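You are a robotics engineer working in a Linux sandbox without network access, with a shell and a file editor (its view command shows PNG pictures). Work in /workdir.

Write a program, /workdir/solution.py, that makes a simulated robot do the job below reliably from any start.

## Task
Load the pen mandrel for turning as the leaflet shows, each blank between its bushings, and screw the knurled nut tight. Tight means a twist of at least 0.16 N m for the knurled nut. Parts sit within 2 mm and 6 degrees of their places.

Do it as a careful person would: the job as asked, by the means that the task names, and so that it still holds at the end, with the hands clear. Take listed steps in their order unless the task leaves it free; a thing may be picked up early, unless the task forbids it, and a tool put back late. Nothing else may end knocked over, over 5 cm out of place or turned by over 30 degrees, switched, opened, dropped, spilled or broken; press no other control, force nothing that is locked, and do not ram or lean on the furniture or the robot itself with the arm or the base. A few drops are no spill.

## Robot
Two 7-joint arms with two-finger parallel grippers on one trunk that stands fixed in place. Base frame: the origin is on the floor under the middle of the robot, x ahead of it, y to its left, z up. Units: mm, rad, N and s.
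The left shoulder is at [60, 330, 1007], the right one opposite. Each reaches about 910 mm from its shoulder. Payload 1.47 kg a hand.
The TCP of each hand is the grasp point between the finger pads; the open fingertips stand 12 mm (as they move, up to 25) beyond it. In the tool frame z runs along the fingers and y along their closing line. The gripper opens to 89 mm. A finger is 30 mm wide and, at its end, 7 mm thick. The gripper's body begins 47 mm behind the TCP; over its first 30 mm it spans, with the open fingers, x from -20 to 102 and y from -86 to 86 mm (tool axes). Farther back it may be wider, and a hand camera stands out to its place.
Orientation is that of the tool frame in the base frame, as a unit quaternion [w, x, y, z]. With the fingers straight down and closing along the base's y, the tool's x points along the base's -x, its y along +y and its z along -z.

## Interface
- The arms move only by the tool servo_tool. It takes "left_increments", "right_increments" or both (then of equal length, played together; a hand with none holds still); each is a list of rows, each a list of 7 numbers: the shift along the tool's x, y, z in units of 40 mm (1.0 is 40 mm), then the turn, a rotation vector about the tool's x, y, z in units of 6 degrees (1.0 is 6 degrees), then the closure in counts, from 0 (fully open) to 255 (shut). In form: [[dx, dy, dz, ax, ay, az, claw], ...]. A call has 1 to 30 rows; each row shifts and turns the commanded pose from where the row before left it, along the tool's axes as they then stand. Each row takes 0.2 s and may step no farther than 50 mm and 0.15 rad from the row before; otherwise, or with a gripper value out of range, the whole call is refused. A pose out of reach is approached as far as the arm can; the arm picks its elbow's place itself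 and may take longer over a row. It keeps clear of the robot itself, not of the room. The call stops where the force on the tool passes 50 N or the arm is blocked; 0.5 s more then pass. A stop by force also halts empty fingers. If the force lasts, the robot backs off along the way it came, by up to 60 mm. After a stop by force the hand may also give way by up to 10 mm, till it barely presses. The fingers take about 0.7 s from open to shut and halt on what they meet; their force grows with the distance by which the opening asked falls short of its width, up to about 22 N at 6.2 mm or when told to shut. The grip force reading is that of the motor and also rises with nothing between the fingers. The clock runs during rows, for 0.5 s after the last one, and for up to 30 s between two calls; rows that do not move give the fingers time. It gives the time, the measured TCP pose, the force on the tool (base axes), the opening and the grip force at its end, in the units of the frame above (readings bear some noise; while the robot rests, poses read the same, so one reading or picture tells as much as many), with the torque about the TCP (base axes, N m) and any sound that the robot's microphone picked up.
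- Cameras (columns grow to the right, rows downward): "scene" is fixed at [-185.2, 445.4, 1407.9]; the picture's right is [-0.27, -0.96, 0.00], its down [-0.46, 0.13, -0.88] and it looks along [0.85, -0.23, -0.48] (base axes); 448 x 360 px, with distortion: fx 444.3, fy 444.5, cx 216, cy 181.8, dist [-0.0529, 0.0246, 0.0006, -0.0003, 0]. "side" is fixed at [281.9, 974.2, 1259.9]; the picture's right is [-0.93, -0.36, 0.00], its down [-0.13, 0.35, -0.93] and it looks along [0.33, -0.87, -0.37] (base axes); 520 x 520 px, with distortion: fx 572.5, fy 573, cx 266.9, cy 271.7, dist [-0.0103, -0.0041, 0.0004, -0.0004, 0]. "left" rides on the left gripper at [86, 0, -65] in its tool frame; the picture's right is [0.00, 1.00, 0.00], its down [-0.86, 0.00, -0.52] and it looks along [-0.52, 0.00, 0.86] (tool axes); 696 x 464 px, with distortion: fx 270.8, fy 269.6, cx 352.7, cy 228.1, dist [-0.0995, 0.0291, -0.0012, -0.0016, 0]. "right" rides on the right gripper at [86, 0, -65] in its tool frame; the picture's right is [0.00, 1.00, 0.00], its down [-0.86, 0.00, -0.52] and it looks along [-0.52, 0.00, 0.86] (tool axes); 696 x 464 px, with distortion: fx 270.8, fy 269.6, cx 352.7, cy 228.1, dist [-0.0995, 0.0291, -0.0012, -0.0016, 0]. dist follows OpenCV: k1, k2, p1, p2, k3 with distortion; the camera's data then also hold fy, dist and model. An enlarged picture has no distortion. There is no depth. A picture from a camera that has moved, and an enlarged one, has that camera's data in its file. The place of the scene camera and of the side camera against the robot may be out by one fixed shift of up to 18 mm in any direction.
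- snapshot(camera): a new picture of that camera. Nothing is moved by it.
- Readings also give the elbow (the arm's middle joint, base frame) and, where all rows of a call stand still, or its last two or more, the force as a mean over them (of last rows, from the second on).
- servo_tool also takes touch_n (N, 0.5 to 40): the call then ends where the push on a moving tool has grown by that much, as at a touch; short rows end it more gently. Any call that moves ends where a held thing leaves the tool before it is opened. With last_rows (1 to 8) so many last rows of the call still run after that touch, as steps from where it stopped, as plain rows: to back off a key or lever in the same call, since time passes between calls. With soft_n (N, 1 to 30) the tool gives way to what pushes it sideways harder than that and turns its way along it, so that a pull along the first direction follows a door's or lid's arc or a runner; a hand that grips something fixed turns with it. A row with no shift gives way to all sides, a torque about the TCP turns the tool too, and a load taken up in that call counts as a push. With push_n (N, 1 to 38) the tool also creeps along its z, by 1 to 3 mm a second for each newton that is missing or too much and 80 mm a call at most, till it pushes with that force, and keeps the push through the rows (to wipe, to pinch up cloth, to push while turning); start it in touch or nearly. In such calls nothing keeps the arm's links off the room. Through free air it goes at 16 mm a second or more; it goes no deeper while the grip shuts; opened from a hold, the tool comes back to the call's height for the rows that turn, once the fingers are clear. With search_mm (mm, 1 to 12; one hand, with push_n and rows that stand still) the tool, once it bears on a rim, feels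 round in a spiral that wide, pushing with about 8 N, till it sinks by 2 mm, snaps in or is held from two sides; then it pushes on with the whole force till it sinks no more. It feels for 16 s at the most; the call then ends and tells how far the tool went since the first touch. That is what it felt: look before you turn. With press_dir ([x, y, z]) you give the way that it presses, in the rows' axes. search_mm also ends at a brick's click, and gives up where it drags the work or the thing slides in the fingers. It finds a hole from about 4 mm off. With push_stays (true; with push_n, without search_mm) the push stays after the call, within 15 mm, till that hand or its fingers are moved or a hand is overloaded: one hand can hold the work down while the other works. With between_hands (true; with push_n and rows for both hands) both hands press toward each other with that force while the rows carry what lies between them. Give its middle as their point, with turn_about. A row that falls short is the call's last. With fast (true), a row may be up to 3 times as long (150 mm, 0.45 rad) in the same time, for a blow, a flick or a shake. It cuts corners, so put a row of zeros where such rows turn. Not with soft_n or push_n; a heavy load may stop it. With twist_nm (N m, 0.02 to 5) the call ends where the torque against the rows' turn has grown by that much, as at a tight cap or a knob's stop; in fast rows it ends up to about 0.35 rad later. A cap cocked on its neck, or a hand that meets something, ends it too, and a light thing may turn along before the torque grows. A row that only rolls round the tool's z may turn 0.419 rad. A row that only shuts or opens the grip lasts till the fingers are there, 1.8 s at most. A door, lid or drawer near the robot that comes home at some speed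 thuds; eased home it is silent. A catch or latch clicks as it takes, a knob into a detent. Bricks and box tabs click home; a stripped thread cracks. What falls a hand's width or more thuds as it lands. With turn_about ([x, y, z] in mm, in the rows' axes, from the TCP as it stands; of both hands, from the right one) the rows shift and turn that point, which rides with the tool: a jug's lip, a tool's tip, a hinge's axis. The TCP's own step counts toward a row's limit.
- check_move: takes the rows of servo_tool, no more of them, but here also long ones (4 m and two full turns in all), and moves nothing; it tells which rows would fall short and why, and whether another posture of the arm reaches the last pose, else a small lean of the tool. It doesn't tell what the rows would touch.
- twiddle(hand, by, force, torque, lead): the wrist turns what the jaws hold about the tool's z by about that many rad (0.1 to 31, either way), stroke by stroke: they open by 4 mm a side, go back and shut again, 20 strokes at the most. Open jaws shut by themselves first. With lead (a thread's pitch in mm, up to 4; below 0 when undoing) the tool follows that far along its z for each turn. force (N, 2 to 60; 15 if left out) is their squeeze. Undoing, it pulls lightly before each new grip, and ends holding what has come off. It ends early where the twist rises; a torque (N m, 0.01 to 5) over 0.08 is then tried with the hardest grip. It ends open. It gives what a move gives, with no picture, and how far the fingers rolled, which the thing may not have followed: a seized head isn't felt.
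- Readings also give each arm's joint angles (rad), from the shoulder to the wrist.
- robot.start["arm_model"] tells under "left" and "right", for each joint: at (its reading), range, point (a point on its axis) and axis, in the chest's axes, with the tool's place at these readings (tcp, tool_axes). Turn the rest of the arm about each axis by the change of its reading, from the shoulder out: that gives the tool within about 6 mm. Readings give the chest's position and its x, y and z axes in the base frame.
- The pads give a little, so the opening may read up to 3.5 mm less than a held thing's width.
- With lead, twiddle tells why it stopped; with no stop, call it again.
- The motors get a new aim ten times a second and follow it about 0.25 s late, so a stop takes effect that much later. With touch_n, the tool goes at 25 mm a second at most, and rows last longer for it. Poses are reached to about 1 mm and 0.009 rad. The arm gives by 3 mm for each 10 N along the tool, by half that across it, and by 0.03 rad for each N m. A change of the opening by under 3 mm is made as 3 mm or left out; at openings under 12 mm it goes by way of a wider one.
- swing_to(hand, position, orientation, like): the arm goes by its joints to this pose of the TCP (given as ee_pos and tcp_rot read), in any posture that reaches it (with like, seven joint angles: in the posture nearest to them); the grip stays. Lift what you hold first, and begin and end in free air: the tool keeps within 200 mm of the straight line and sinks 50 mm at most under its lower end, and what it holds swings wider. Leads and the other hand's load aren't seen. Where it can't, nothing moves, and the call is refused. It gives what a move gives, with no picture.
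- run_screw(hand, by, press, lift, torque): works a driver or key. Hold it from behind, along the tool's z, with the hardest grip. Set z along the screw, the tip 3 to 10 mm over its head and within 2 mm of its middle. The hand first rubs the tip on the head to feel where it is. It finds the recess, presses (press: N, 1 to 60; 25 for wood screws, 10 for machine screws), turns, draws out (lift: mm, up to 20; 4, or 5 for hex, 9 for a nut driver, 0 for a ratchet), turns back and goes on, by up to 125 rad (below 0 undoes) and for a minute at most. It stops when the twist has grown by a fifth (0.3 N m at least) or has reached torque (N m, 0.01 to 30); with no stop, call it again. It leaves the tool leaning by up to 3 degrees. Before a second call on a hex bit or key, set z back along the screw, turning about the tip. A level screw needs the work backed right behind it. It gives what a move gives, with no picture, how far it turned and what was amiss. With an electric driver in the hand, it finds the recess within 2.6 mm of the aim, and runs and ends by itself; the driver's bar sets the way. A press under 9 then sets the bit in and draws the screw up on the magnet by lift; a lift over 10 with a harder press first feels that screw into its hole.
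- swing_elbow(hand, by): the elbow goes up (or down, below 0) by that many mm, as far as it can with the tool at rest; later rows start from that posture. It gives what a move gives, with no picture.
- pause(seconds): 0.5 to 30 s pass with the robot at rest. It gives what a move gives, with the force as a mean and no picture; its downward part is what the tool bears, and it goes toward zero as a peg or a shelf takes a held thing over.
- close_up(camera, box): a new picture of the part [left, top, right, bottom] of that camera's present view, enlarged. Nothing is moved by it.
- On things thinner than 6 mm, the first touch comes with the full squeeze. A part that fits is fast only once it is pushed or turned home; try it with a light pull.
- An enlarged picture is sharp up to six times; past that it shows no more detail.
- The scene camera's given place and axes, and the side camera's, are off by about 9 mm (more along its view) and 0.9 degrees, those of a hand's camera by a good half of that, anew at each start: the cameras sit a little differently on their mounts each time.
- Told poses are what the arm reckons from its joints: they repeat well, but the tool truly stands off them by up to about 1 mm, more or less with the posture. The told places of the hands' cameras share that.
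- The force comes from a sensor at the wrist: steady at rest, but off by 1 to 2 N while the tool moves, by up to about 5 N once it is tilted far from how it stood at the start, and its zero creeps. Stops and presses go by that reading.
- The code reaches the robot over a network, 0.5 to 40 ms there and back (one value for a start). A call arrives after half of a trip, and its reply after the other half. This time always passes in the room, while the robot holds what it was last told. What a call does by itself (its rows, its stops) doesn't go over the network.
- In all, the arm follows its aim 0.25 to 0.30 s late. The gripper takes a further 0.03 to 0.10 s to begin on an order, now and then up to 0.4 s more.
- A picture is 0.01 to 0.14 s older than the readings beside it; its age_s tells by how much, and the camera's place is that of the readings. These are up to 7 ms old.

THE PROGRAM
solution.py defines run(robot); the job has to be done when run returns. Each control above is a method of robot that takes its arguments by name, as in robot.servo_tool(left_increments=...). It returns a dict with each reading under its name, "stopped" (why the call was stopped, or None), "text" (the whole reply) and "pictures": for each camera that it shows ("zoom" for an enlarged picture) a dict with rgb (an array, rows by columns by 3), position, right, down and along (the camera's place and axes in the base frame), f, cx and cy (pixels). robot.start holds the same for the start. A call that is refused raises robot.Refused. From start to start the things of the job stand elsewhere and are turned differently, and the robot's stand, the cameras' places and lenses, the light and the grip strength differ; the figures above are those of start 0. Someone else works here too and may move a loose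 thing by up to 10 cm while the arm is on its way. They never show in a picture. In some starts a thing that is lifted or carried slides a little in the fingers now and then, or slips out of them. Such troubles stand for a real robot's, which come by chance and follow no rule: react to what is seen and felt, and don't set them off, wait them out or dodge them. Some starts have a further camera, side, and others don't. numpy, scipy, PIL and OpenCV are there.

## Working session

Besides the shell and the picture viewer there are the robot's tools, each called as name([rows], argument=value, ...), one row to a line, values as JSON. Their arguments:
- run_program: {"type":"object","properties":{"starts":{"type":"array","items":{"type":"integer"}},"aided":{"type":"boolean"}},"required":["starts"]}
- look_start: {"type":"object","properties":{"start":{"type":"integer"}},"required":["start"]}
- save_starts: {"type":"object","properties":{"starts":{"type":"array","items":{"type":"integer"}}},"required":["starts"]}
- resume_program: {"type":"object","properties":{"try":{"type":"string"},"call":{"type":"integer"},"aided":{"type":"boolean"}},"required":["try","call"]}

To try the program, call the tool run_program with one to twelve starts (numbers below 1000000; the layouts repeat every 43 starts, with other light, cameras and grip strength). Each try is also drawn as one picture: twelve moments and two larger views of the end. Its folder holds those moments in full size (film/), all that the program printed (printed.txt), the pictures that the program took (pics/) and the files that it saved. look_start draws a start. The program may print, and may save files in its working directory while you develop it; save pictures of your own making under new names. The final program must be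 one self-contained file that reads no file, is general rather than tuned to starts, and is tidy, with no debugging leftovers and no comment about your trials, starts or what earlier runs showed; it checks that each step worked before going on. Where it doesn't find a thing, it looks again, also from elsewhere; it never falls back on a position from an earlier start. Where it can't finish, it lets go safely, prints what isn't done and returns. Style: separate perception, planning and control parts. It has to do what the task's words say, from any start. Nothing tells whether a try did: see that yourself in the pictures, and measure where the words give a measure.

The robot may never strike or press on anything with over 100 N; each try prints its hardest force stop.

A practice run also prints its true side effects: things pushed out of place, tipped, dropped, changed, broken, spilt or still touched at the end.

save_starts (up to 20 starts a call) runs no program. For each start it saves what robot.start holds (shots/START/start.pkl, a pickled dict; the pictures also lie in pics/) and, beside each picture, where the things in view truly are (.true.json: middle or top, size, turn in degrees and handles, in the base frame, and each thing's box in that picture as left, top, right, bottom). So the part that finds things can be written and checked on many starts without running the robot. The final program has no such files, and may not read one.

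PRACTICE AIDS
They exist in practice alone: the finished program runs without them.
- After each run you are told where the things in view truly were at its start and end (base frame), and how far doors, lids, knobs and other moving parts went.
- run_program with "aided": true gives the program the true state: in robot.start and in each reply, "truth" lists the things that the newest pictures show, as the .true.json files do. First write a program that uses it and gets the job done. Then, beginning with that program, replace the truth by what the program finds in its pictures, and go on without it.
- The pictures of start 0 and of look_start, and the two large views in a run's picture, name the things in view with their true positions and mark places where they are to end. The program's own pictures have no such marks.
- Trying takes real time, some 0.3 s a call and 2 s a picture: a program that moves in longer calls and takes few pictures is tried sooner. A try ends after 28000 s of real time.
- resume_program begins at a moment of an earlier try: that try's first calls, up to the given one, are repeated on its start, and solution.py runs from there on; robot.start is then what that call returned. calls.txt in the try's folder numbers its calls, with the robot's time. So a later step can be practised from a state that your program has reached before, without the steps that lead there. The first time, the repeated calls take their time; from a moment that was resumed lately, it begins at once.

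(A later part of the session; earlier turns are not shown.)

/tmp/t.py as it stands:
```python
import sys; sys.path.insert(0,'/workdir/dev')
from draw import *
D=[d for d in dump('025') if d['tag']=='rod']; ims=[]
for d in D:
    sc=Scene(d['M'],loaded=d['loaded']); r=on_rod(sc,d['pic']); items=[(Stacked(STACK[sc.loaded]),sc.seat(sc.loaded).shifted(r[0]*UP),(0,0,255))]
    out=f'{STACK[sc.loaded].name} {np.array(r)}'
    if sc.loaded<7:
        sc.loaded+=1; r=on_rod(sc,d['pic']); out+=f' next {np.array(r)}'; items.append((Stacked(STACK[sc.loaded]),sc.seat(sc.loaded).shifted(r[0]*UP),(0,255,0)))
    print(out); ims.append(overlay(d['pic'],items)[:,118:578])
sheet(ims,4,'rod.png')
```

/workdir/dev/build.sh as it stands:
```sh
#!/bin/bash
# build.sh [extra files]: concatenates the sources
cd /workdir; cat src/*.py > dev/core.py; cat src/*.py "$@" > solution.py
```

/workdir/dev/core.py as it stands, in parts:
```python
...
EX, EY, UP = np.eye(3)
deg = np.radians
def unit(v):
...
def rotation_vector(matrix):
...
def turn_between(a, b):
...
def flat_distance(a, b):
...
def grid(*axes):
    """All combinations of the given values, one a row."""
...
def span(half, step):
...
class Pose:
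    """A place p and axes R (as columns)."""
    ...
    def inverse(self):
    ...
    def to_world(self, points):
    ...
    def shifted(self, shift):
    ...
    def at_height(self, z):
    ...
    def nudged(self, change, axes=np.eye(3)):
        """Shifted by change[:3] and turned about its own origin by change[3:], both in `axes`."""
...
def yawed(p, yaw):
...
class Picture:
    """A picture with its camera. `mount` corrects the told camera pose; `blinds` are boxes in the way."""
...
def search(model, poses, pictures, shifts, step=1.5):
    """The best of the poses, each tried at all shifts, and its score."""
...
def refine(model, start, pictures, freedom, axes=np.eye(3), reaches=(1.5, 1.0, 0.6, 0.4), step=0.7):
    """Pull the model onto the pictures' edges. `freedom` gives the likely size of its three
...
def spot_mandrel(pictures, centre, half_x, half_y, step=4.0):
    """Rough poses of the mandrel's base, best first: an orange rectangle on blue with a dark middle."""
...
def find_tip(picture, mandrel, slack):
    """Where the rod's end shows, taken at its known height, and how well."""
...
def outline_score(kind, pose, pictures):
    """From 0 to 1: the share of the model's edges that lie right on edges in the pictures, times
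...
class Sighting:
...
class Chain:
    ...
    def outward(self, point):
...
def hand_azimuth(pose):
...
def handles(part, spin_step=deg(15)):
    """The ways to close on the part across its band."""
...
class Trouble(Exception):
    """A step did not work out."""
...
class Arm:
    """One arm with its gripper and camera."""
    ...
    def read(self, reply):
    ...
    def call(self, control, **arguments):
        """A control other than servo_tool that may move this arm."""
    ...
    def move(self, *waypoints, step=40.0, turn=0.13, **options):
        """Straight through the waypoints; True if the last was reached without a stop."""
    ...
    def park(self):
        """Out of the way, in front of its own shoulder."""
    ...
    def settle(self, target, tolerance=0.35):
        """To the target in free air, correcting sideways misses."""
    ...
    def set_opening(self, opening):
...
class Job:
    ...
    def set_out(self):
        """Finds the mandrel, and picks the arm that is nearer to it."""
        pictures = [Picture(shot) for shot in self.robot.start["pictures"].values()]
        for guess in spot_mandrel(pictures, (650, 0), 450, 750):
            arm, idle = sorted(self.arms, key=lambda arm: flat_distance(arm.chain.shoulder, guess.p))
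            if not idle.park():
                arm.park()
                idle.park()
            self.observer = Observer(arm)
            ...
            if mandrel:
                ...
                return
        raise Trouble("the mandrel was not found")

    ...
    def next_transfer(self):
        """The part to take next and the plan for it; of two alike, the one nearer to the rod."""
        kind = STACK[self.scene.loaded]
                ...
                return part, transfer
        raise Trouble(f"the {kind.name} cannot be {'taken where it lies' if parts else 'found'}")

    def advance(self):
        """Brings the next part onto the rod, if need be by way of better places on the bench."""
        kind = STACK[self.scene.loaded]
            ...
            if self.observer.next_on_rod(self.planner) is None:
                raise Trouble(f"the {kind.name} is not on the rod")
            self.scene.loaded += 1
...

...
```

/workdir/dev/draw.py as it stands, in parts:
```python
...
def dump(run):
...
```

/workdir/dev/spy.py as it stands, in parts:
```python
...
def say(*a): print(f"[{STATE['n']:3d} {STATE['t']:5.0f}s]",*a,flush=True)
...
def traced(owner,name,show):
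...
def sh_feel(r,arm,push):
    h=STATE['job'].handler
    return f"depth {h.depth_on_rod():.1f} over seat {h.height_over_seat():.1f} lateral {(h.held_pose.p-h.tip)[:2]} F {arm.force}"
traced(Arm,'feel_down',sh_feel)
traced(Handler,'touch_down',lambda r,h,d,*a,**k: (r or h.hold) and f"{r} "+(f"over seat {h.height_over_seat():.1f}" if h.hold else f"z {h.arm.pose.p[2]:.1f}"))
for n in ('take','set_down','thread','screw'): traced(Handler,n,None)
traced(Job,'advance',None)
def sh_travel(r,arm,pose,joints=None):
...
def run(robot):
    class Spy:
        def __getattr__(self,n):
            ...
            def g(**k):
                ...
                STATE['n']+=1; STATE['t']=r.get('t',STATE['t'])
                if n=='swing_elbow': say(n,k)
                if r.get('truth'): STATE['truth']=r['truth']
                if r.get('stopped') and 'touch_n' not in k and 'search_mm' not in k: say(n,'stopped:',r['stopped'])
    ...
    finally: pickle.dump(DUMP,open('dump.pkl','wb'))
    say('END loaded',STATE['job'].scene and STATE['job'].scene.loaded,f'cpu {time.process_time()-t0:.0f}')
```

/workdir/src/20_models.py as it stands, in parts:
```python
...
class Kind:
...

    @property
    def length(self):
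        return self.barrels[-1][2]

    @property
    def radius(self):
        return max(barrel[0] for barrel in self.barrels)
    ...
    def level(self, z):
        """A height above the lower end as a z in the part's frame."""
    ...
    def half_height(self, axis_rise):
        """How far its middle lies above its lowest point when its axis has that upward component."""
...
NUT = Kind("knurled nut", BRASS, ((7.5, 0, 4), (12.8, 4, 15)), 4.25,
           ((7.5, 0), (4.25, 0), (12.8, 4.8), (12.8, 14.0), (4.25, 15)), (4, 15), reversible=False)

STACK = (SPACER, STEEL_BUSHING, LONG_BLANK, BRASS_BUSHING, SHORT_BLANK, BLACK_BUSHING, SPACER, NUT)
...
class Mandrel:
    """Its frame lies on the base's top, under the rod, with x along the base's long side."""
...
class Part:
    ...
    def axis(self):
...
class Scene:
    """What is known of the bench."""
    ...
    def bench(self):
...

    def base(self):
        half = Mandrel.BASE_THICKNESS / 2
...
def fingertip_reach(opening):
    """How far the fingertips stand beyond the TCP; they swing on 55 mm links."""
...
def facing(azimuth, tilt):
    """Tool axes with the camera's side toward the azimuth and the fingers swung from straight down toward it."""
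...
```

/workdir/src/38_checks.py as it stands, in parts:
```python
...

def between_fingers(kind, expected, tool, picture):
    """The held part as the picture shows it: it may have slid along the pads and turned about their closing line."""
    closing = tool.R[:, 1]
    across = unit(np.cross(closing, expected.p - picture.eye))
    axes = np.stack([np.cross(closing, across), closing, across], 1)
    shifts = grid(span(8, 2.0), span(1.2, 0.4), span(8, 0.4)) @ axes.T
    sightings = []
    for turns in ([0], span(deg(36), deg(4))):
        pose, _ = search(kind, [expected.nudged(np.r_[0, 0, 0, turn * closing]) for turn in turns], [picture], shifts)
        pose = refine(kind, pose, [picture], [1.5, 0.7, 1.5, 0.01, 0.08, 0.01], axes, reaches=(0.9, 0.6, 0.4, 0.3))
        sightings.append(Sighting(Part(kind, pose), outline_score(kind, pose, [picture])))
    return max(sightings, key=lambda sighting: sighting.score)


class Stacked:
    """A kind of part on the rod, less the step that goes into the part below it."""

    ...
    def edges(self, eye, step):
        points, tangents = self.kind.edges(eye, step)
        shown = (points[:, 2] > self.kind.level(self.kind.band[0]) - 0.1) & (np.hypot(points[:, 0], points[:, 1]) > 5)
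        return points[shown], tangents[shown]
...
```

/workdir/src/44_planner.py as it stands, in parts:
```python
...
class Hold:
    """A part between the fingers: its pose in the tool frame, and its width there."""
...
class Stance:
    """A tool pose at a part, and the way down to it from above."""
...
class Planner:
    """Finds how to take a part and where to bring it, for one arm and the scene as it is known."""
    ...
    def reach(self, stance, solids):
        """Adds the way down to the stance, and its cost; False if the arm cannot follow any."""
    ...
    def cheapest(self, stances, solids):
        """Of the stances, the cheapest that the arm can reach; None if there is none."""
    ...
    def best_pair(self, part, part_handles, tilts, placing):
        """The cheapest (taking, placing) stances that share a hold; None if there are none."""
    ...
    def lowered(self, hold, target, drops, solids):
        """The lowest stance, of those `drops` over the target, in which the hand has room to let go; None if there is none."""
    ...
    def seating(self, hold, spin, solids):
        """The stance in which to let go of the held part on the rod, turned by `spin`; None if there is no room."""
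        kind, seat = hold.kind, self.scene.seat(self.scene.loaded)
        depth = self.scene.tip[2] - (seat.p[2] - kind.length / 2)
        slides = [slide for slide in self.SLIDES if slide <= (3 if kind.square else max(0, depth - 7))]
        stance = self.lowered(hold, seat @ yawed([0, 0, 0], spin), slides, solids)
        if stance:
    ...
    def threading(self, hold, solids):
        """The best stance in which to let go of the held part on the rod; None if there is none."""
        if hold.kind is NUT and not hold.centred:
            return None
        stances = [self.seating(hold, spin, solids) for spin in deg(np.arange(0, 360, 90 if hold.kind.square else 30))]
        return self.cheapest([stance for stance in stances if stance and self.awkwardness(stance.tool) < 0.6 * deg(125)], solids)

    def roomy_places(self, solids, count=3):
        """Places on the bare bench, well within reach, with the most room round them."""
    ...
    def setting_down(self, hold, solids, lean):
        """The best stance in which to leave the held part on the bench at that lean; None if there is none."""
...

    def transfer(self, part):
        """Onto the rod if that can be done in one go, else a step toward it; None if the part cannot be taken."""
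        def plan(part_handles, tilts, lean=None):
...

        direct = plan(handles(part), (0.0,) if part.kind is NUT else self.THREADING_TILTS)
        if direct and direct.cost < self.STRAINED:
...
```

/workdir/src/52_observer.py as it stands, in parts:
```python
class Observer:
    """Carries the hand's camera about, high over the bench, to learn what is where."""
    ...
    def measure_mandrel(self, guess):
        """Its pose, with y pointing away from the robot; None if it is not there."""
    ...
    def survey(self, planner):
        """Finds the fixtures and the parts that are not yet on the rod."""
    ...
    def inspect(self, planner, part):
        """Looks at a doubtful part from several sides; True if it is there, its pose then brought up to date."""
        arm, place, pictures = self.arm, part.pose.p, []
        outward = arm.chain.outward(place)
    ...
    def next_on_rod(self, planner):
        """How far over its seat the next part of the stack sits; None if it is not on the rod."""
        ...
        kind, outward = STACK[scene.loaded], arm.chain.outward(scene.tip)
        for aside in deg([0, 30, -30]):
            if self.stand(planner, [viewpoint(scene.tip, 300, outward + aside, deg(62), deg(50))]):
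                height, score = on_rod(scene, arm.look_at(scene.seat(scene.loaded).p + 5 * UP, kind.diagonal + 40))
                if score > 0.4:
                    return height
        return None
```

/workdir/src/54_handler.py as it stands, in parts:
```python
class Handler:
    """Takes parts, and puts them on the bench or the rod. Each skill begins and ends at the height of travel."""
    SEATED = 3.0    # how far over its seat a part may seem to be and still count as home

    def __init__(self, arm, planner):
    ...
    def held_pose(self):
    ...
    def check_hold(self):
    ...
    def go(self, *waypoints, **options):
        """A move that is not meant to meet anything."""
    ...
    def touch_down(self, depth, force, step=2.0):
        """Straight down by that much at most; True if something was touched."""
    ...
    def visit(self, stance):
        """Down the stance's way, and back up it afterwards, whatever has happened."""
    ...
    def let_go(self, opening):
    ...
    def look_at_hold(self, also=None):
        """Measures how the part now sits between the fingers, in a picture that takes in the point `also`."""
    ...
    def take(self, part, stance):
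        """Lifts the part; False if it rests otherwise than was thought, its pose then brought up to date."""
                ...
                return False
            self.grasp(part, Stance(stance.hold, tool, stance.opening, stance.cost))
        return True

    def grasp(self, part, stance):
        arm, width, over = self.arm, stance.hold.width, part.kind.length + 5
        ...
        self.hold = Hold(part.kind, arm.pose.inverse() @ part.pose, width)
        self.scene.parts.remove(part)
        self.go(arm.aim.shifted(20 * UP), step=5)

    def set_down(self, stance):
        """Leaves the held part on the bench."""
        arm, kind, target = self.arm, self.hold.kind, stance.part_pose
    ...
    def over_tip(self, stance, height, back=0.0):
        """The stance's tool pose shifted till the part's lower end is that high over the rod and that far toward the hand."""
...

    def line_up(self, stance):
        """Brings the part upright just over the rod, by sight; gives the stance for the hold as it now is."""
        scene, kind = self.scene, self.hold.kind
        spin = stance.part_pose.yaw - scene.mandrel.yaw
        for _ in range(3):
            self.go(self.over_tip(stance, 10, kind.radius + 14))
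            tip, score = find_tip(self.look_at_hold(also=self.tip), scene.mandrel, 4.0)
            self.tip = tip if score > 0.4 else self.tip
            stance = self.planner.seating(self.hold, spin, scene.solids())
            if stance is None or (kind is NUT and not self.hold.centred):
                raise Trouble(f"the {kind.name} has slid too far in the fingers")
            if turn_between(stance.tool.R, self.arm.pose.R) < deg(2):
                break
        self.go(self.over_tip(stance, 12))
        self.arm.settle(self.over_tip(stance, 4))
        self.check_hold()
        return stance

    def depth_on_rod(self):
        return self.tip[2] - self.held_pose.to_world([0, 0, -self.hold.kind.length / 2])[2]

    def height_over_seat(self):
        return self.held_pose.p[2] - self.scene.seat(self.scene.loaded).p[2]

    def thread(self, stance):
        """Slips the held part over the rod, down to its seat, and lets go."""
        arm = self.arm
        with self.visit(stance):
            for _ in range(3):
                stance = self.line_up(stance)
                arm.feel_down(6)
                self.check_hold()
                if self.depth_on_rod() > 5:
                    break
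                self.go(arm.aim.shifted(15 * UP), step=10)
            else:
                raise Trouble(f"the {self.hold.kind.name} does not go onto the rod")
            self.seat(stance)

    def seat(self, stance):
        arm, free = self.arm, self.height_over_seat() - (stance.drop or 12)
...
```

View /workdir/v/rod.png

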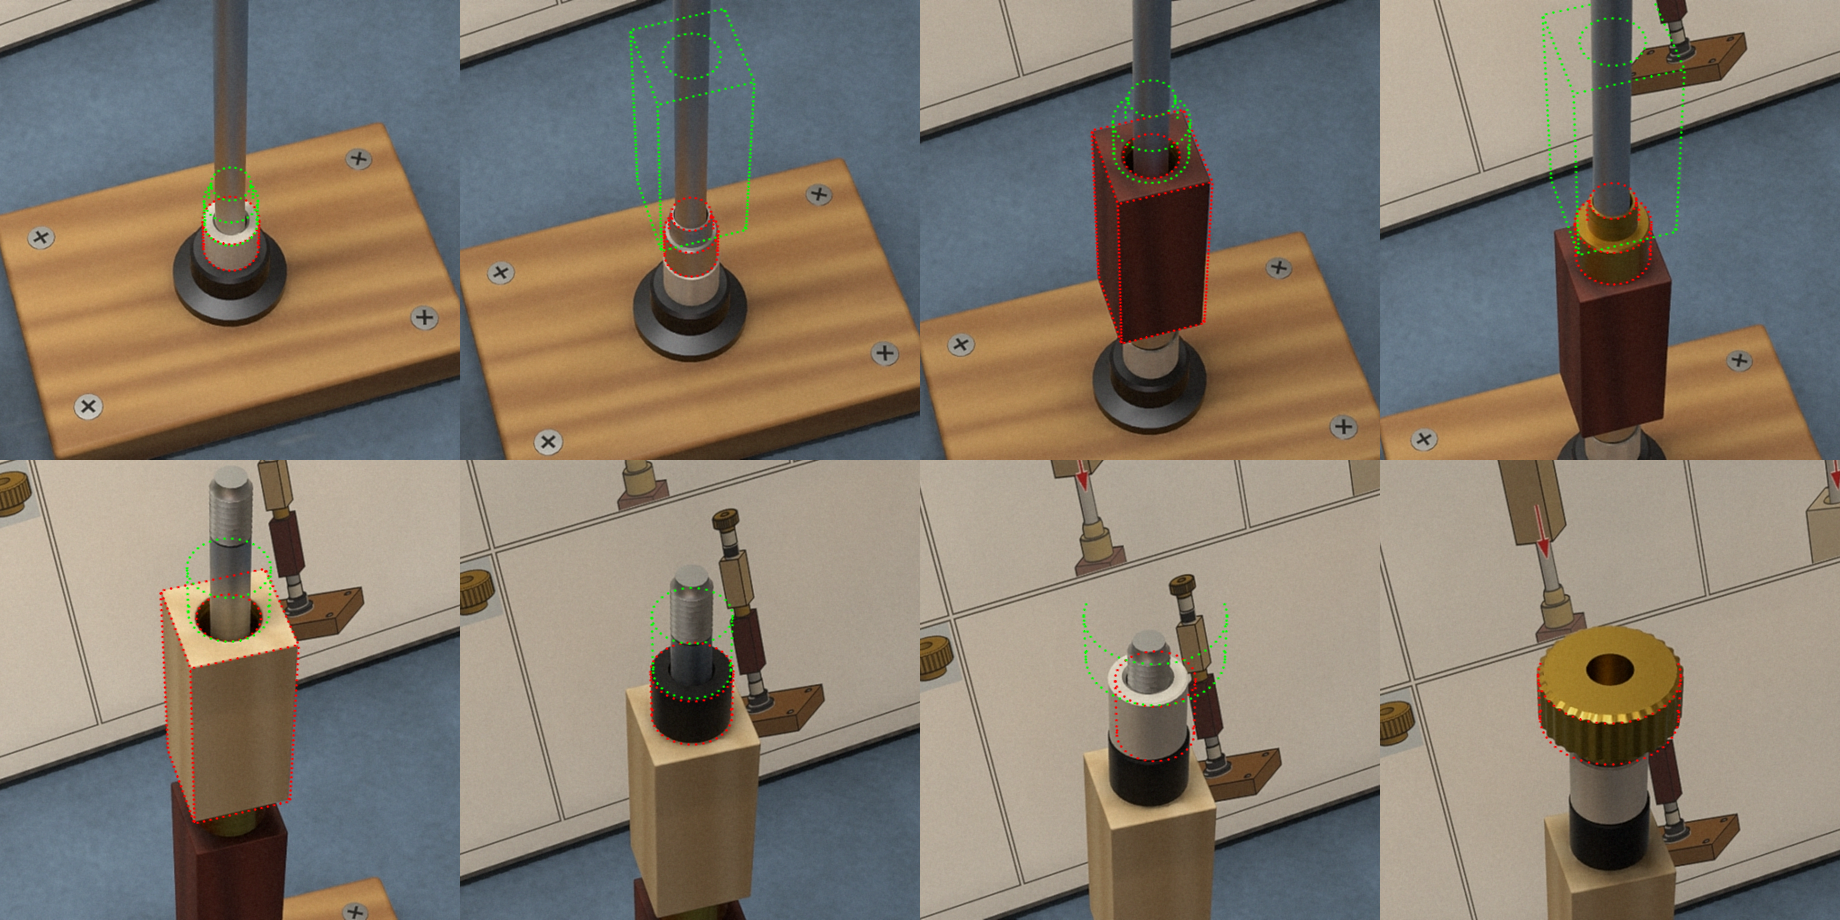

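```bash
cd /workdir && python - <<'EOF'
p='/workdir/src/20_models.py'; s=open(p).read()
s=s.replace("((7.5, 0), (4.25, 0), (12.8, 4.8), (12.8, 14.0), (4.25, 15))","((7.5, 0), (4.25, 0), (11.7, 4), (12.7, 4.9), (12.7, 14.1), (11.7, 15), (4.25, 15))")
s=s.replace('''    def base(self):''','''    def goal(self):
        """Where the next part is to be let go: on its seat, but the nut on the rod's end."""
        seat = self.seat(self.loaded)
        return seat.at_height(self.tip[2] + NUT.length / 2) if STACK[self.loaded] is NUT else seat

    def base(self):''')
open(p,'w').write(s)

p='/workdir/src/38_checks.py'; s=open(p).read()
a=s.index('def between_fingers'); b=s.index('class Stacked')
s=s[:a]+'''def between_fingers(kind, expected, tool, picture):
    """The held part as the picture shows it. It may have slid along the pads and turned about their
    closing line; a turn, or a slide along the line of sight, is only believed if it fits clearly better."""
    closing = tool.R[:, 1]
    across = unit(np.cross(closing, expected.p - picture.eye))
    axes, sightings = np.stack([np.cross(closing, across), closing, across], 1), []
    for depths, turns, freedom in (([0], [0], 0.15), (span(8, 2.0), span(deg(40), deg(4)), 1.0)):
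        shifts = grid(depths, span(1.6, 0.4), span(9, 0.4)) @ axes.T
        pose, _ = search(kind, [expected.nudged(np.r_[0, 0, 0, turn * closing]) for turn in turns], [picture], shifts)
        pose = refine(kind, pose, [picture], [freedom, 0.7, 1.5, 0.01, 0.08 * freedom, 0.01], axes, reaches=(0.9, 0.6, 0.4, 0.3))
        sightings.append(Sighting(Part(kind, pose), outline_score(kind, pose, [picture])))
    return sightings[sightings[1].score > 1.12 * sightings[0].score]


'''+s[b:]
s=s.replace('''    """A kind of part on the rod, less the step that goes into the part below it."""''','''    """A kind of part on the rod, less the edges that the rod or the part below it hides or shares."""''')
s=s.replace("self.kind.level(self.kind.band[0]) - 0.1)","self.kind.level(self.kind.band[0]) + 1)")
open(p,'w').write(s)

p='/workdir/src/44_planner.py'; s=open(p).read()
s=s.replace('''
    @property
    def centred(self):
        """Whether the wrist can turn the part about the part's own axis."""
        return np.hypot(*self.pose.p[:2]) < 2.0 and abs(self.pose.R[2, 2]) > np.cos(deg(4))
''','')
s=s.replace('''        if hold.kind is NUT and not hold.centred:
            return None
''','')
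s=s.replace('''        kind, seat = hold.kind, self.scene.seat(self.scene.loaded)
        depth = self.scene.tip[2] - (seat.p[2] - kind.length / 2)
''','''        kind, goal = hold.kind, self.scene.goal()
        depth = self.scene.tip[2] - (goal.p[2] - kind.length / 2)
''')
s=s.replace("self.lowered(hold, seat @ yawed([0, 0, 0], spin), slides, solids)","self.lowered(hold, goal @ yawed([0, 0, 0], spin), slides, solids)")
s=s.replace("plan(handles(part), (0.0,) if part.kind is NUT else self.THREADING_TILTS)","plan(handles(part), self.THREADING_TILTS)")
s=s.replace('''    def roomy_places(''','''    def turning(self, nut):
        """The stance from straight above, with the pads over the whole knurl, in which the wrist turns the nut."""
        width, middle = 2 * NUT.radius, nut.pose.to_world(NUT.level(NUT.band[0] - 1.5) * UP)
        tool = Pose(middle + fingertip_reach(width) * UP, facing(self.chain.outward(middle), 0))
        stance = Stance(Hold(NUT, tool.inverse() @ nut.pose, width), tool, width + 20, 0.0)
        return stance if self.reach(stance, self.scene.solids()) else None

    def regripping(self, part):
        """A stance in which to take hold of a part that is caught on the rod; None if there is none."""
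        pair = self.best_pair(part, handles(part), self.THREADING_TILTS, self.threading)
        return pair and pair[0]

    def roomy_places(''')
open(p,'w').write(s)

p='/workdir/src/52_observer.py'; s=open(p).read()
s=s.replace("if score > 0.4:\n                    return height","if score > 0.5:\n                    return height")
s=s.replace("for aside in deg([0, 30, -30]):","for aside in deg([0, 25]):")
open(p,'w').write(s)

p='/workdir/src/54_handler.py'; s=open(p).read()
a=s.index('    def line_up')
s=s[:a]+'''    def line_up(self, stance):
        """Brings the part upright just over the rod, by sight; gives the stance for the hold as it now is."""
        scene, kind = self.scene, self.hold.kind
        spin = stance.part_pose.yaw - scene.mandrel.yaw
        for _ in range(3):
            self.go(self.over_tip(stance, 10, kind.radius + 14))
            tip, score = find_tip(self.look_at_hold(also=self.tip), scene.mandrel, 4.0)
            self.tip = tip if score > 0.5 else self.tip
            stance = self.planner.seating(self.hold, spin, scene.solids())
            if stance is None:
                raise Trouble(f"the {kind.name} has slid too far in the fingers")
            if turn_between(stance.tool.R, self.arm.pose.R) < deg(3):
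                break
        self.go(self.over_tip(stance, 12))
        self.arm.settle(self.over_tip(stance, 4))
        self.check_hold()
        return stance

    def over_goal(self):
        return self.held_pose.p[2] - self.scene.goal().p[2]

    def feel_down(self):
        self.arm.feel_down(6)
        self.check_hold()

    def enter(self):
        """Down onto the rod's end; True if the rod has gone into the bore."""
        if self.touch_down(13, 4):
            self.feel_down()
        lower_end = self.held_pose.to_world([0, 0, -self.hold.kind.length / 2])
        if self.hold.kind is NUT:
            return flat_distance(lower_end, self.tip) < 2.5 and abs(lower_end[2] - self.tip[2]) < 5
        return lower_end[2] < self.tip[2] - 6

    def thread(self, stance):
        """Slips the held part over the rod, down to its seat, and lets go; the nut is left on the rod's end."""
        with self.visit(stance):
            for _ in range(3):
                stance = self.line_up(stance)
                if self.enter():
                    break
                self.go(self.arm.aim.shifted(15 * UP), step=10)
            else:
                raise Trouble(f"the {self.hold.kind.name} does not go onto the rod")
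            if self.hold.kind is not NUT:
                self.slide_down(stance.drop)
            self.let_go(stance.opening)

    def slide_down(self, drop):
        """Along the rod till the part is `drop` over its seat, or home."""
        arm, free = self.arm, self.over_goal() - (drop or 12)
        if free > 2:
            arm.move(arm.aim.shifted(-free * UP), step=15, soft_n=3)
            arm.aim = Pose(arm.pose.p, arm.aim.R)
            self.check_hold()
        if not drop and self.over_goal() > 1:
            self.touch_down(self.over_goal() + 4, 5)
            if self.over_goal() > 2:
                self.feel_down()

    def reseat(self, part, stance):
        """Takes hold of a part that is caught on the rod, and works it home."""
        self.arm.set_opening(stance.opening)
        with self.visit(stance):
            self.go(stance.tool.shifted((part.kind.length + 15) * UP))
            self.grasp(part, stance)
            self.feel_down()
            self.let_go(stance.opening)

    def tighten(self, stance):
        """Turns the nut down till the twist has risen to the torque twice running."""
        arm, stops = self.arm, 0
        tool = stance.tool.shifted((self.tip - self.scene.tip))
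        arm.set_opening(stance.opening)
        with self.visit(stance):
            arm.settle(tool.shifted(25 * UP))
            if self.touch_down(25, 4, step=5):
                raise Trouble("the fingers met something on their way to the nut")
            for _ in range(8):
                stopped = arm.call("twiddle", by=20, lead=Mandrel.PITCH, torque=self.TORQUE)["stopped"] or ""
                stops = stops + 1 if "torque asked" in stopped else 0
                if stops == 2 or "hold nothing" in stopped:
                    break
            arm.set_opening(stance.opening)
        if stops < 2:
            raise Trouble("the nut does not come tight")
'''
s=s.replace('''    SEATED = 3.0    # how far over its seat a part may seem to be and still count as home
''','''    TORQUE = 0.24   # N m, half as much again as the nut needs
''')
s=s.replace('''            self.grasp(part, Stance(stance.hold, tool, stance.opening, stance.cost))
''','''            self.grasp(part, Stance(stance.hold, tool, stance.opening, stance.cost))
            self.scene.parts.remove(part)
            self.go(arm.aim.shifted(20 * UP), step=5)
''')
s=s.replace('''        self.scene.parts.remove(part)
        self.go(arm.aim.shifted(20 * UP), step=5)

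    def set_down''','''
    def set_down''')
open(p,'w').write(s)
EOF
cat > src/60_job.py <<'EOF'


# ======================================================================================
# The job
# ======================================================================================

class Job:
    SETBACKS = 16   # how many steps may go wrong before the job is given up
    CAUGHT = 3.2    # a part that shows this much higher than those below it did is not home

    def __init__(self, robot):
        self.robot = robot
        self.arms = [Arm(robot, side) for side in ("left", "right")]
        self.observer = self.handler = self.planner = self.scene = None
        self.doubtful = []      # parts to be looked at closely before they are taken
        self.heights = []       # how far over their seats the loaded parts showed

    def set_out(self):
        """Finds the mandrel, and picks the arm that is nearer to it."""
        pictures = [Picture(shot) for shot in self.robot.start["pictures"].values()]
        for guess in spot_mandrel(pictures, (650, 0), 450, 750):
            arm, idle = sorted(self.arms, key=lambda arm: flat_distance(arm.chain.shoulder, guess.p))
            if not idle.park():
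                arm.park()
                idle.park()
            self.observer = Observer(arm)
            mandrel = self.observer.measure_mandrel(guess)
            if mandrel:
                self.scene = Scene(mandrel)
                self.planner = Planner(arm.chain, self.scene)
                self.handler = Handler(arm, self.planner)
                return
        raise Trouble("the mandrel was not found")

    def load(self):
        """Loads part after part; after a setback it first takes stock."""
        self.doubtful, setbacks, upset = self.observer.survey(self.planner), 0, False
        while self.scene.loaded < len(STACK):
            try:
                if not (upset and self.take_stock()):
                    self.fetch()
                self.finish()
                self.scene.loaded, upset = self.scene.loaded + 1, False
            except Trouble:
                setbacks, upset = setbacks + 1, True
                if setbacks > self.SETBACKS:
                    raise

    def take_stock(self):
        """Empties the hand and looks again; True if the next part turns out to be on the rod."""
        self.empty_hand()
        if self.observer.next_on_rod(self.planner) is not None:
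            return True
        self.doubtful = self.observer.survey(self.planner)
        return False

    def empty_hand(self):
        hold = self.handler.hold
        if hold:
            stances = (self.planner.setting_down(hold, self.scene.solids(), lean) for lean in deg([0, 90, 180]))
            self.handler.set_down(next(filter(None, stances), None) or self.planner.dumping(hold))

    def next_transfer(self):
        """The part to take next and the plan for it; of two alike, the one nearer to the rod."""
        kind = STACK[self.scene.loaded]
        parts = [part for part in self.scene.parts if part.kind is kind]
        for part in sorted(parts, key=lambda part: flat_distance(part.pose.p, self.scene.tip)):
            if part in self.doubtful:
                self.doubtful.remove(part)
                if not self.observer.inspect(self.planner, part):
                    self.scene.parts.remove(part)
                    continue
            transfer = self.planner.transfer(part)
            if transfer:
                return part, transfer
        raise Trouble(f"the {kind.name} cannot be {'taken where it lies' if parts else 'found'}")

    def fetch(self):
        """Brings the next part onto the rod, if need be by way of better places on the bench."""
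        for _ in range(8):
            part, transfer = self.next_transfer()
            if self.handler.take(part, transfer.taking):
                if transfer.threads:
                    return self.handler.thread(transfer.placing)
                self.handler.set_down(transfer.placing)
        raise Trouble(f"the {STACK[self.scene.loaded].name} cannot be got into a good hold")

    def on_rod(self):
        """The next part as it shows on the rod, and how far it is from home."""
        scene, kind, height = self.scene, STACK[self.scene.loaded], self.observer.next_on_rod(self.planner)
        if height is None:
            raise Trouble(f"the {kind.name} is not on the rod")
        gap = height - np.median(self.heights or [height])
        self.heights += [height] * int(gap < self.CAUGHT)
        return Part(kind, scene.seat(scene.loaded).shifted(gap * UP)), gap

    def finish(self):
        """Sees to it that the part on the rod is home, and the nut tight."""
        part, gap = self.on_rod()
        if part.kind is NUT or gap >= self.CAUGHT:
            stance = (self.planner.turning if part.kind is NUT else self.planner.regripping)(part)
            if stance is None:
                raise Trouble(f"the {part.kind.name} cannot be reached on the rod")
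            if part.kind is NUT:
                self.handler.tighten(stance)
            else:
                self.handler.reseat(part, stance)
            if self.on_rod()[1] >= self.CAUGHT:
                raise Trouble(f"the {part.kind.name} does not go home")

    def report(self, reason):
        left = STACK[self.scene.loaded if self.scene else 0:]
        print(f"Not done: {reason}. Still to be fitted: {', '.join(kind.name for kind in left)}.")

    def retire(self):
        """Leaves nothing in the hand, and both hands clear of the work."""
        for step in (self.empty_hand if self.handler else None, *(arm.park for arm in self.arms)):
            try:
                step and step()
            except (Trouble, self.robot.Refused) as trouble:
                print(f"Not cleared away: {trouble}.")


def run(robot):
    job = Job(robot)
    try:
        job.set_out()
        job.load()
        print("The mandrel is loaded and its nut is tight.")
    except (Trouble, robot.Refused) as trouble:
        job.report(trouble)
    job.retire()
EOF
python - <<'EOF'
p='/workdir/dev/spy.py'; s=open(p).read()
s=s.replace('''f"depth {h.depth_on_rod():.1f} over seat {h.height_over_seat():.1f} lateral''','''f"over goal {h.over_goal():.1f} lateral''')
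s=s.replace("over seat {h.height_over_seat():.1f}","over goal {h.over_goal():.1f}")
s=s.replace("('take','set_down','thread','screw')","('take','set_down','thread','tighten','reseat')").replace("traced(Job,'advance',None)","for n in ('fetch','finish','take_stock'): traced(Job,n,None)")
s=s.replace("if n=='swing_elbow': say(n,k)","if n=='swing_elbow': say(n,k)\n                if n=='twiddle': say(n,r.get('fingers rolled'),r[k['hand']+'_ee_pos'])")
open(p,'w').write(s)
p='/workdir/src/44_planner.py'; s=open(p).read()
s=s.replace('''    def transfer(self, part):''','''    def dumping(self, hold):
        """A stance in which to leave the held part on the bench anyhow; None if there is none."""
        solids, stances = self.scene.solids(), []
        for place in self.roomy_places(solids):
            R = facing(self.chain.outward(place), deg(20))
            part_pose = Pose(place + hold.kind.half_height((R @ hold.pose.R)[2, 2]) * UP, R @ hold.pose.R)
            stances.append(self.lowered(hold, part_pose, range(0, 40, 4), solids))
        return self.cheapest(list(filter(None, stances)), solids)

    def transfer(self, part):''')
open(p,'w').write(s)
p='/workdir/src/60_job.py'; s=open(p).read()
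s=s.replace('''            stances = (self.planner.setting_down(hold, self.scene.solids(), lean) for lean in deg([0, 90, 180]))
            self.handler.set_down(next(filter(None, stances), None) or self.planner.dumping(hold))
''','''            stance = self.planner.setting_down(hold, self.scene.solids(), 0.0) or self.planner.dumping(hold)
            if stance is None:
                raise Trouble(f"there is no room to put the {hold.kind.name} down")
            self.handler.set_down(stance)
''')
open(p,'w').write(s)
EOF
dev/build.sh dev/spy.py; python /tmp/t.py; cat > /tmp/t2.py <<'EOF'
import sys; sys.path.insert(0,'/workdir/dev')
from draw import *
for d in dump('025'):
    if d['tag']=='held':
        ax=facing(hand_azimuth(d['tool']),0)*[1,-1,-1]
        r=between_fingers(d['kind'],d['pose'],d['tool'],d['pic'])
        print(d['kind'].name,f'{r.score:.2f}',(r.part.pose.p-d['pose'].p)@ax,np.degrees(rotation_vector(r.part.pose.R@d['pose'].R.T)@ax))
EOF
python /tmp/t2.py
```

```text
spacer [1.6  0.76] next [-3.5   0.18]
steel bushing [1.9  0.74] next [12.7   0.17]
long blank [3.7  0.79] next [-3.5   0.22]
brass bushing [1.9  0.68] next [13.9   0.19]
short blank [0.7  0.76] next [13.9   0.21]
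black bushing [0.4 0.8] next [0.4  0.28]
spacer [1.3  0.72] next [2.2  0.14]
knurled nut [1.9  0.61]
spacer 0.40 [-0.01 -0.17  0.  ] [ 0.11 -0.18  0.  ]
spacer 0.41 [ 0.12 -0.11  0.05] [ 0.   -0.23 -0.  ]
steel bushing 0.41 [0.21 0.19 0.05] [-0.09 -0.03 -0.  ]
steel bushing 0.41 [-0.32 -0.17 -0.08] [0.16 0.14 0.  ]
long blank 0.34 [-1.57  0.05 -0.75] [-0.09 -0.36  0.19]
brass bushing 0.43 [-0.34 -0.68 -0.11] [-0.19  0.   -0.  ]
brass bushing 0.42 [0.3  0.22 0.09] [0.07 0.02 0.  ]
short blank 0.35 [-0.16 -0.1  -0.  ] [ 0.02 -0.12  0.02]
black bushing 0.55 [-0.17  0.55 -0.01] [-0.09 -0.2   0.  ]
spacer 0.40 [-0.11  0.51  0.01] [-0.    0.05  0.  ]
spacer 0.41 [-0.04 -0.15 -0.  ] [-0.01  0.07 -0.  ]
knurled nut 0.27 [ 0.13  0.15 -0.11] [-0.05  0.41  0.  ]
knurled nut 0.29 [ 6.15 -0.29  5.62] [-0.05 11.22  0.05]
knurled nut 0.29 [-0.29 -0.99  0.3 ] [ 0.01  0.5  -0.  ]
knurled nut 0.32 [0.11 0.24 0.06] [0.08 8.19 0.  ]
knurled nut 0.27 [-0.04  0.15  0.05] [-0.02  0.33 -0.  ]
knurled nut 0.31 [ 1.85 -0.44  1.72] [ 0.12 -0.32  0.  ]
knurled nut 0.30 [-0.14 -0.18  0.15] [-0.03  0.49  0.  ]
```

```bash
cd /workdir && python - <<'EOF'
p='/workdir/src/60_job.py'; s=open(p).read()
s=s.replace("if self.on_rod()[1] >= self.CAUGHT:","if self.on_rod()[1] > self.CAUGHT + 1:")
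open(p,'w').write(s)
p='/workdir/dev/spy.py'; s=open(p).read()
s=s.replace("    say('END loaded'","    print('.'*1500)\n    say('END loaded'")
open(p,'w').write(s)
EOF
dev/build.sh dev/spy.py
```

```text
(no output)
```

run_program(starts=[25,36], aided=true)

```text
start 25: the program ran to its end; ended at 569 s after 267 calls; force stops 0; side effects: none; picture: runs/028_start25/film.png
truly, at the start (base frame, mm): spacer middle [754.0, -26.0, 737.0], turned -70.0 degrees; steel bushing middle [592.0, -34.0, 754.0], turned -100.0 degrees; long pen blank middle [689.0, -427.0, 774.0], turned -100.0 degrees; brass bushing middle [566.0, -81.0, 758.0], turned -160.0 degrees; short pen blank middle [663.0, -497.0, 769.0], turned 125.0 degrees; black bushing middle [575.0, -133.0, 754.0], turned -100.0 degrees; spacer middle [612.0, -302.0, 737.0], turned 18.0 degrees; knurled nut middle [626.0, -142.0, 752.0], turned -100.0 degrees
truly, at the end (base frame, mm): spacer middle [688.0, -250.0, 927.0], turned -100.0 degrees; steel bushing middle [688.0, -250.0, 787.0], turned -106.0 degrees; long pen blank middle [688.0, -250.0, 819.0], turned -90.0 degrees; brass bushing middle [688.0, -250.0, 854.0], turned -180.0 degrees; short pen blank middle [688.0, -250.0, 884.0], turned 179.0 degrees; black bushing middle [688.0, -250.0, 910.0], turned -98.0 degrees; spacer middle [688.0, -250.0, 771.0], turned 17.0 degrees; knurled nut middle [688.0, -250.0, 942.0], turned 136.0 degrees
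99 -0.65] turn 0.0 lean 0 err [-0.2   0.39 -0.68] true tilt 0
[228   368s] resting 0.27 shift [0.79 0.41 0.66] turn 0.0 lean 180 err [ 0.98 -0.19  0.63] true tilt 0
[240   384s] between_fingers 0.50 shift [-0.98 -0.49  3.98] turn [ 0.07 -0.49  0.  ] err [-1.08 -0.79  3.24] true tilt 0
[240   384s] find_tip [0.19 0.38 0.  ] 0.86
[245   391s] touch_down True over goal 4.4
[246   403s] feel_down over goal 3.9 lateral [0.12 0.36] F [0.  0.6 5.1]
[250   409s] on_rod knurled nut [7.9  0.68] err [-0.   -0.67 -8.09] true tilt 0
[255   480s] twiddle 18.675 [688.4, -250.1, 965.2]
[256   546s] twiddle 14.818 [687.9, -249.9, 963.2]
[256   546s] twiddle stopped: the twist at the wrist rose to the torque asked for
[257   558s] twiddle 0.017 [687.8, -249.6, 963.2]
[257   558s] twiddle stopped: the twist at the wrist rose to the torque asked for
[261   565s] on_rod knurled nut [1.   0.72] err [-0.   -0.67 -1.09] true tilt 0
The mandrel is loaded and its nut is tight.
..........................................................................................................................................................................................................................................................................................................................................................................................................................................................................................................................................................................................................................................................................................................................................................................................................................................................................................................................................................................................................................................................................................................................................................................................................................................................................................................................................................................................................................................................................................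..................................................................
[263   569s] END loaded 8 cpu 25

start 36: the program ran to its end; ended at 559 s after 263 calls; force stops 0; side effects: none; picture: runs/028_start36/film.png
truly, at the start (base frame, mm): spacer middle [373.0, 429.0, 737.0], turned -44.0 degrees; steel bushing middle [469.0, 429.0, 754.0], turned -58.0 degrees; long pen blank middle [691.0, 235.0, 759.0], turned -130.0 degrees; brass bushing middle [497.0, 404.0, 758.0], turned -93.0 degrees; short pen blank middle [846.0, 141.0, 769.0], turned -16.0 degrees; black bushing middle [522.0, 344.0, 754.0], turned -58.0 degrees; spacer middle [713.0, 361.0, 737.0], turned 77.0 degrees; knurled nut middle [566.0, 371.0, 752.0], turned -58.0 degrees
truly, at the end (base frame, mm): spacer middle [664.0, 310.0, 927.0], turned -88.0 degrees; steel bushing middle [663.0, 309.0, 787.0], turned -34.0 degrees; long pen blank middle [663.0, 309.0, 819.0], turned 135.0 degrees; brass bushing middle [663.0, 309.0, 854.0], turned -130.0 degrees; short pen blank middle [663.0, 310.0, 884.0], turned -47.0 degrees; black bushing middle [663.0, 310.0, 910.0], turned -74.0 degrees; spacer middle [663.0, 309.0, 771.0], turned 124.0 degrees; knurled nut middle [663.0, 310.0, 942.0], turned 156.0 degrees
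39] turn 0.0 lean 0 err [ 1.16  0.   -1.64] true tilt 0
[223   360s] resting 0.25 shift [0.42 0.07 0.27] turn 0.0 lean 180 err [ 1.48 -0.01 -0.98] true tilt 0
[235   378s] between_fingers 0.46 shift [-1.49 -0.8   5.07] turn [-0.09 -0.83 -0.  ] err [ 0.38 -0.19  2.24] true tilt 0
[235   378s] find_tip [-0.35 -0.03  0.  ] 0.90
[238   382s] touch_down True over goal 4.3
[239   389s] feel_down over goal 3.9 lateral [ 0.42 -0.01] F [-0.67  1.54  3.72]
[243   396s] on_rod knurled nut [7.9 0.6] err [ 1.28 -0.42 -9.32] true tilt 0
[251   470s] twiddle 18.675 [663.7, 309.7, 964.5]
[252   537s] twiddle 14.818 [663.8, 309.5, 961.2]
[252   537s] twiddle stopped: the twist at the wrist rose to the torque asked for
[253   548s] twiddle 0.017 [664.0, 309.1, 961.1]
[253   548s] twiddle stopped: the twist at the wrist rose to the torque asked for
[257   555s] on_rod knurled nut [1.   0.61] err [ 1.28 -0.42 -2.32] true tilt 0
The mandrel is loaded and its nut is tight.
..........................................................................................................................................................................................................................................................................................................................................................................................................................................................................................................................................................................................................................................................................................................................................................................................................................................................................................................................................................................................................................................................................................................................................................................................................................................................................................................................................................................................................................................................................................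..................................................................
[259   559s] END loaded 8 cpu 31
```

```bash
cd /workdir; cat runs/028_start25/printed.txt | cut -c1-200
```

```text
[ 17    29s] calibrate [ 688.   -250.67  747.41] yaw 90.0 mount [-0.46 -0.62 -1.39] [0.19 0.29 0.05] views 6 anchors 1
[ 33    37s] find_all long blank [ 688. -428.  775.] 0deg 0.58; knurled nut [ 626. -143.  752.] 0deg 0.56; brass bushing [567. -81. 757.] 0deg 0.47; short blank [ 663. -499.  769.] 0deg 0.66; spacer [
[ 33    37s] transfer spacer: tilt 62 az -3 c 0.1 way 1 w 15+16 -> rod tilt 62 az -7 c 0.1 way 1 drop 0
[ 37    52s] resting 0.65 shift [-0.18  0.55 -0.09] turn 0.0 lean 0 err [ 0.03 -0.38  0.06] true tilt 0
[ 49    67s] between_fingers 0.42 shift [ 0.19 -0.82  0.05] turn [-0.09 -0.07 -0.  ] err [-0.13 -0.05  0.21] true tilt 0
[ 49    67s] find_tip [0.61 0.41 0.  ] 0.94
[ 55    75s] touch_down False over goal 168.1
[ 57    81s] touch_down True over goal 0.5
[ 61    87s] on_rod spacer [1.   0.75] err [-0.   -0.67 -0.59] true tilt 0
[ 61    87s] transfer steel bushing: tilt 62 az -30 c 1.6 way 1 w 14+16 -> rod tilt 62 az -7 c 0.1 way 1 drop 0
[ 65    97s] resting 0.51 shift [0.06 0.37 0.3 ] turn 0.0 lean 0 err [-0.02 -0.75 -0.18] true tilt 0
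[ 65    97s] resting 0.24 shift [ 0.54  0.37 -0.17] turn 0.0 lean 180 err [ 0.47 -0.75 -0.65] true tilt 0
[ 77   115s] travel True refusals 2 wanted [ 0.34  0.14 -0.03  2.24  0.77 -0.4  -0.57] got [ 0.42  0.14 -0.1   2.23  0.78 -0.39 -0.57]
[ 79   116s] between_fingers 0.41 shift [-0.47 -0.7  -0.1 ] turn [-0.21  0.12 -0.  ] err [-0.   -0.64 -0.92] true tilt 0
[ 79   116s] find_tip [0.3  0.47 0.  ] 0.94
[ 85   124s] touch_down True over goal 162.2
[ 86   133s] feel_down over goal 82.8 lateral [-0.39  0.19] F [-0.55  0.58  0.79]
[ 88   137s] touch_down True over goal -0.4
[ 92   143s] on_rod steel bushing [1.   0.74] err [-0.   -0.67 -0.09] true tilt 0
[ 92   143s] transfer long blank: tilt 56 az -1 c 0.0 way 1 w 22+16 -> rod tilt 56 az -7 c 0.1 way 1 drop 0
[ 96   150s] resting 0.40 shift [-0.03  0.78 -0.36] turn 0.9 lean 0 err [-0.53 -0.19  0.28] true tilt 0
[108   168s] between_fingers 0.33 shift [0.44 0.97 0.04] turn [ 0.18  0.21 -0.21] err [0.66 0.36 0.85] true tilt 0
[108   168s] find_tip [-3.02  0.45  0.  ] 0.32
[114   176s] touch_down False over goal 143.1
[116   181s] touch_down True over goal 0.7
[120   187s] on_rod long blank [-1.1   0.69] err [-0.    0.33 -0.59] true tilt 1
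[120   187s] transfer brass bushing: tilt 62 az 4 c 0.2 way 1 w 17+16 -> rod tilt 62 az -7 c 0.1 way 1 drop 0
[124   195s] resting 0.56 shift [-0.72 -0.04  0.13] turn 0.0 lean 0 err [ 0.05 -0.43 -0.73] true tilt 0
[135   210s] between_fingers 0.43 shift [ 0.47 -0.54  0.09] turn [-0.11  0.3   0.  ] err [ 0.58 -0.06 -1.09] true tilt 0
[135   210s] find_tip [0.52 0.6  0.  ] 0.94
[139   216s] touch_down False over goal 90.9
[144   223s] on_rod brass bushing [0.1  0.75] err [-0.   -0.67 -0.59] true tilt 0
[144   223s] transfer short blank: tilt 62 az -40 c 0.4 way 1 w 22+16 -> rod tilt 62 az -7 c 0.2 way 1 drop 0
[148   232s] resting 0.58 shift [ 0.22  0.47 -0.54] turn 0.1 lean 0 err [-0.14 -1.13 -0.31] true tilt 0
[160   252s] travel True refusals 2 wanted [ 0.38  0.11 -0.03  2.16  1.06 -0.36 -0.85] got [ 0.39  0.11 -0.04  2.16  1.04 -0.35 -0.84]
[162   253s] between_fingers 0.33 shift [ 1.53 -0.23 -4.51] turn [  0.01 -11.1    0.33] err [ 2.72 -0.72 -1.6 ] true tilt 6
[162   253s] find_tip [0.17 0.76 0.  ] 0.30
[164   256s] between_fingers 0.36 shift [-0.32 -0.1  -0.06] turn [ 0.02  0.16 -0.04] err [ 2.02  0.07 -1.66] true tilt 4
[164   256s] find_tip [0.39 0.6  0.  ] 0.93
[167   260s] touch_down True over goal 76.9
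[168   278s] feel_down over goal -1.4 lateral [ 2.03 -0.36] F [1.42 1.37 1.99]
[172   284s] on_rod short blank [-0.5   0.79] err [-0.   -0.67 -0.59] true tilt 0
[172   284s] transfer black bushing: tilt 62 az -6 c 0.2 way 1 w 16+16 -> rod tilt 62 az 8 c 0.1 way 1 drop 0
[176   290s] resting 0.57 shift [-0.17  0.65 -0.47] turn 0.0 lean 0 err [-0.3  -0.13 -0.05] true tilt 0
[176   290s] resting 0.43 shift [0.7  0.74 0.18] turn 0.0 lean 180 err [ 0.57 -0.04  0.6 ] true tilt 0
[188   307s] between_fingers 0.52 shift [0.17 0.17 0.02] turn [0.11 0.28 0.  ] err [-0.25 -0.49 -0.13] true tilt 1
[188   307s] find_tip [0.5  0.58 0.  ] 0.94
[191   311s] touch_down False over goal 31.5
[193   315s] touch_down True over goal -0.7
[197   321s] on_rod black bushing [-0.2   0.77] err [-0.   -0.67 -0.09] true tilt 0
[197   321s] transfer spacer: tilt 45 az 6 c 0.2 way 1 w 15+16 -> rod tilt 45 az -7 c 0.1 way 1 drop 0
[201   327s] resting 0.69 shift [-0.47  0.18  0.67] turn 0.0 lean 0 err [-0.1  -0.49 -0.25] true tilt 0
[213   344s] between_fingers 0.46 shift [ 0.44 -1.02 -0.01] turn [-0.06 -0.05 -0.  ] err [ 0.21 -0.1  -0.17] true tilt 0
[213   344s] find_tip [0.13 0.55 0.  ] 0.93
[219   353s] touch_down False over goal 12.5
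[220   355s] touch_down True over goal 0.0
[224   361s] on_rod spacer [-0.2   0.82] err [-0.   -0.67 -0.59] true tilt 0
[224   361s] transfer knurled nut: tilt 62 az -3 c 0.3 way 1 w 26+16 -> rod tilt 62 az 8 c 0.1 way 1 drop 0
[228   368s] resting 0.37 shift [-0.39  0.99 -0.65] turn 0.0 lean 0 err [-0.2   0.39 -0.68] true tilt 0
[228   368s] resting 0.27 shift [0.79 0.41 0.66] turn 0.0 lean 180 err [ 0.98 -0.19  0.63] true tilt 0
[240   384s] between_fingers 0.50 shift [-0.98 -0.49  3.98] turn [ 0.07 -0.49  0.  ] err [-1.08 -0.79  3.24] true tilt 0
[240   384s] find_tip [0.19 0.38 0.  ] 0.86
[245   391s] touch_down True over goal 4.4
[246   403s] feel_down over goal 3.9 lateral [0.12 0.36] F [0.  0.6 5.1]
[250   409s] on_rod knurled nut [7.9  0.68] err [-0.   -0.67 -8.09] true tilt 0
[255   480s] twiddle 18.675 [688.4, -250.1, 965.2]
[256   546s] twiddle 14.818 [687.9, -249.9, 963.2]
[256   546s] twiddle stopped: the twist at the wrist rose to the torque asked for
[257   558s] twiddle 0.017 [687.8, -249.6, 963.2]
[257   558s] twiddle stopped: the twist at the wrist rose to the torque asked for
[261   565s] on_rod knurled nut [1.   0.72] err [-0.   -0.67 -1.09] true tilt 0
The mandrel is loaded and its nut is tight.
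........................................................................................................................................................................................................
[263   569s] END loaded 8 cpu 25
```

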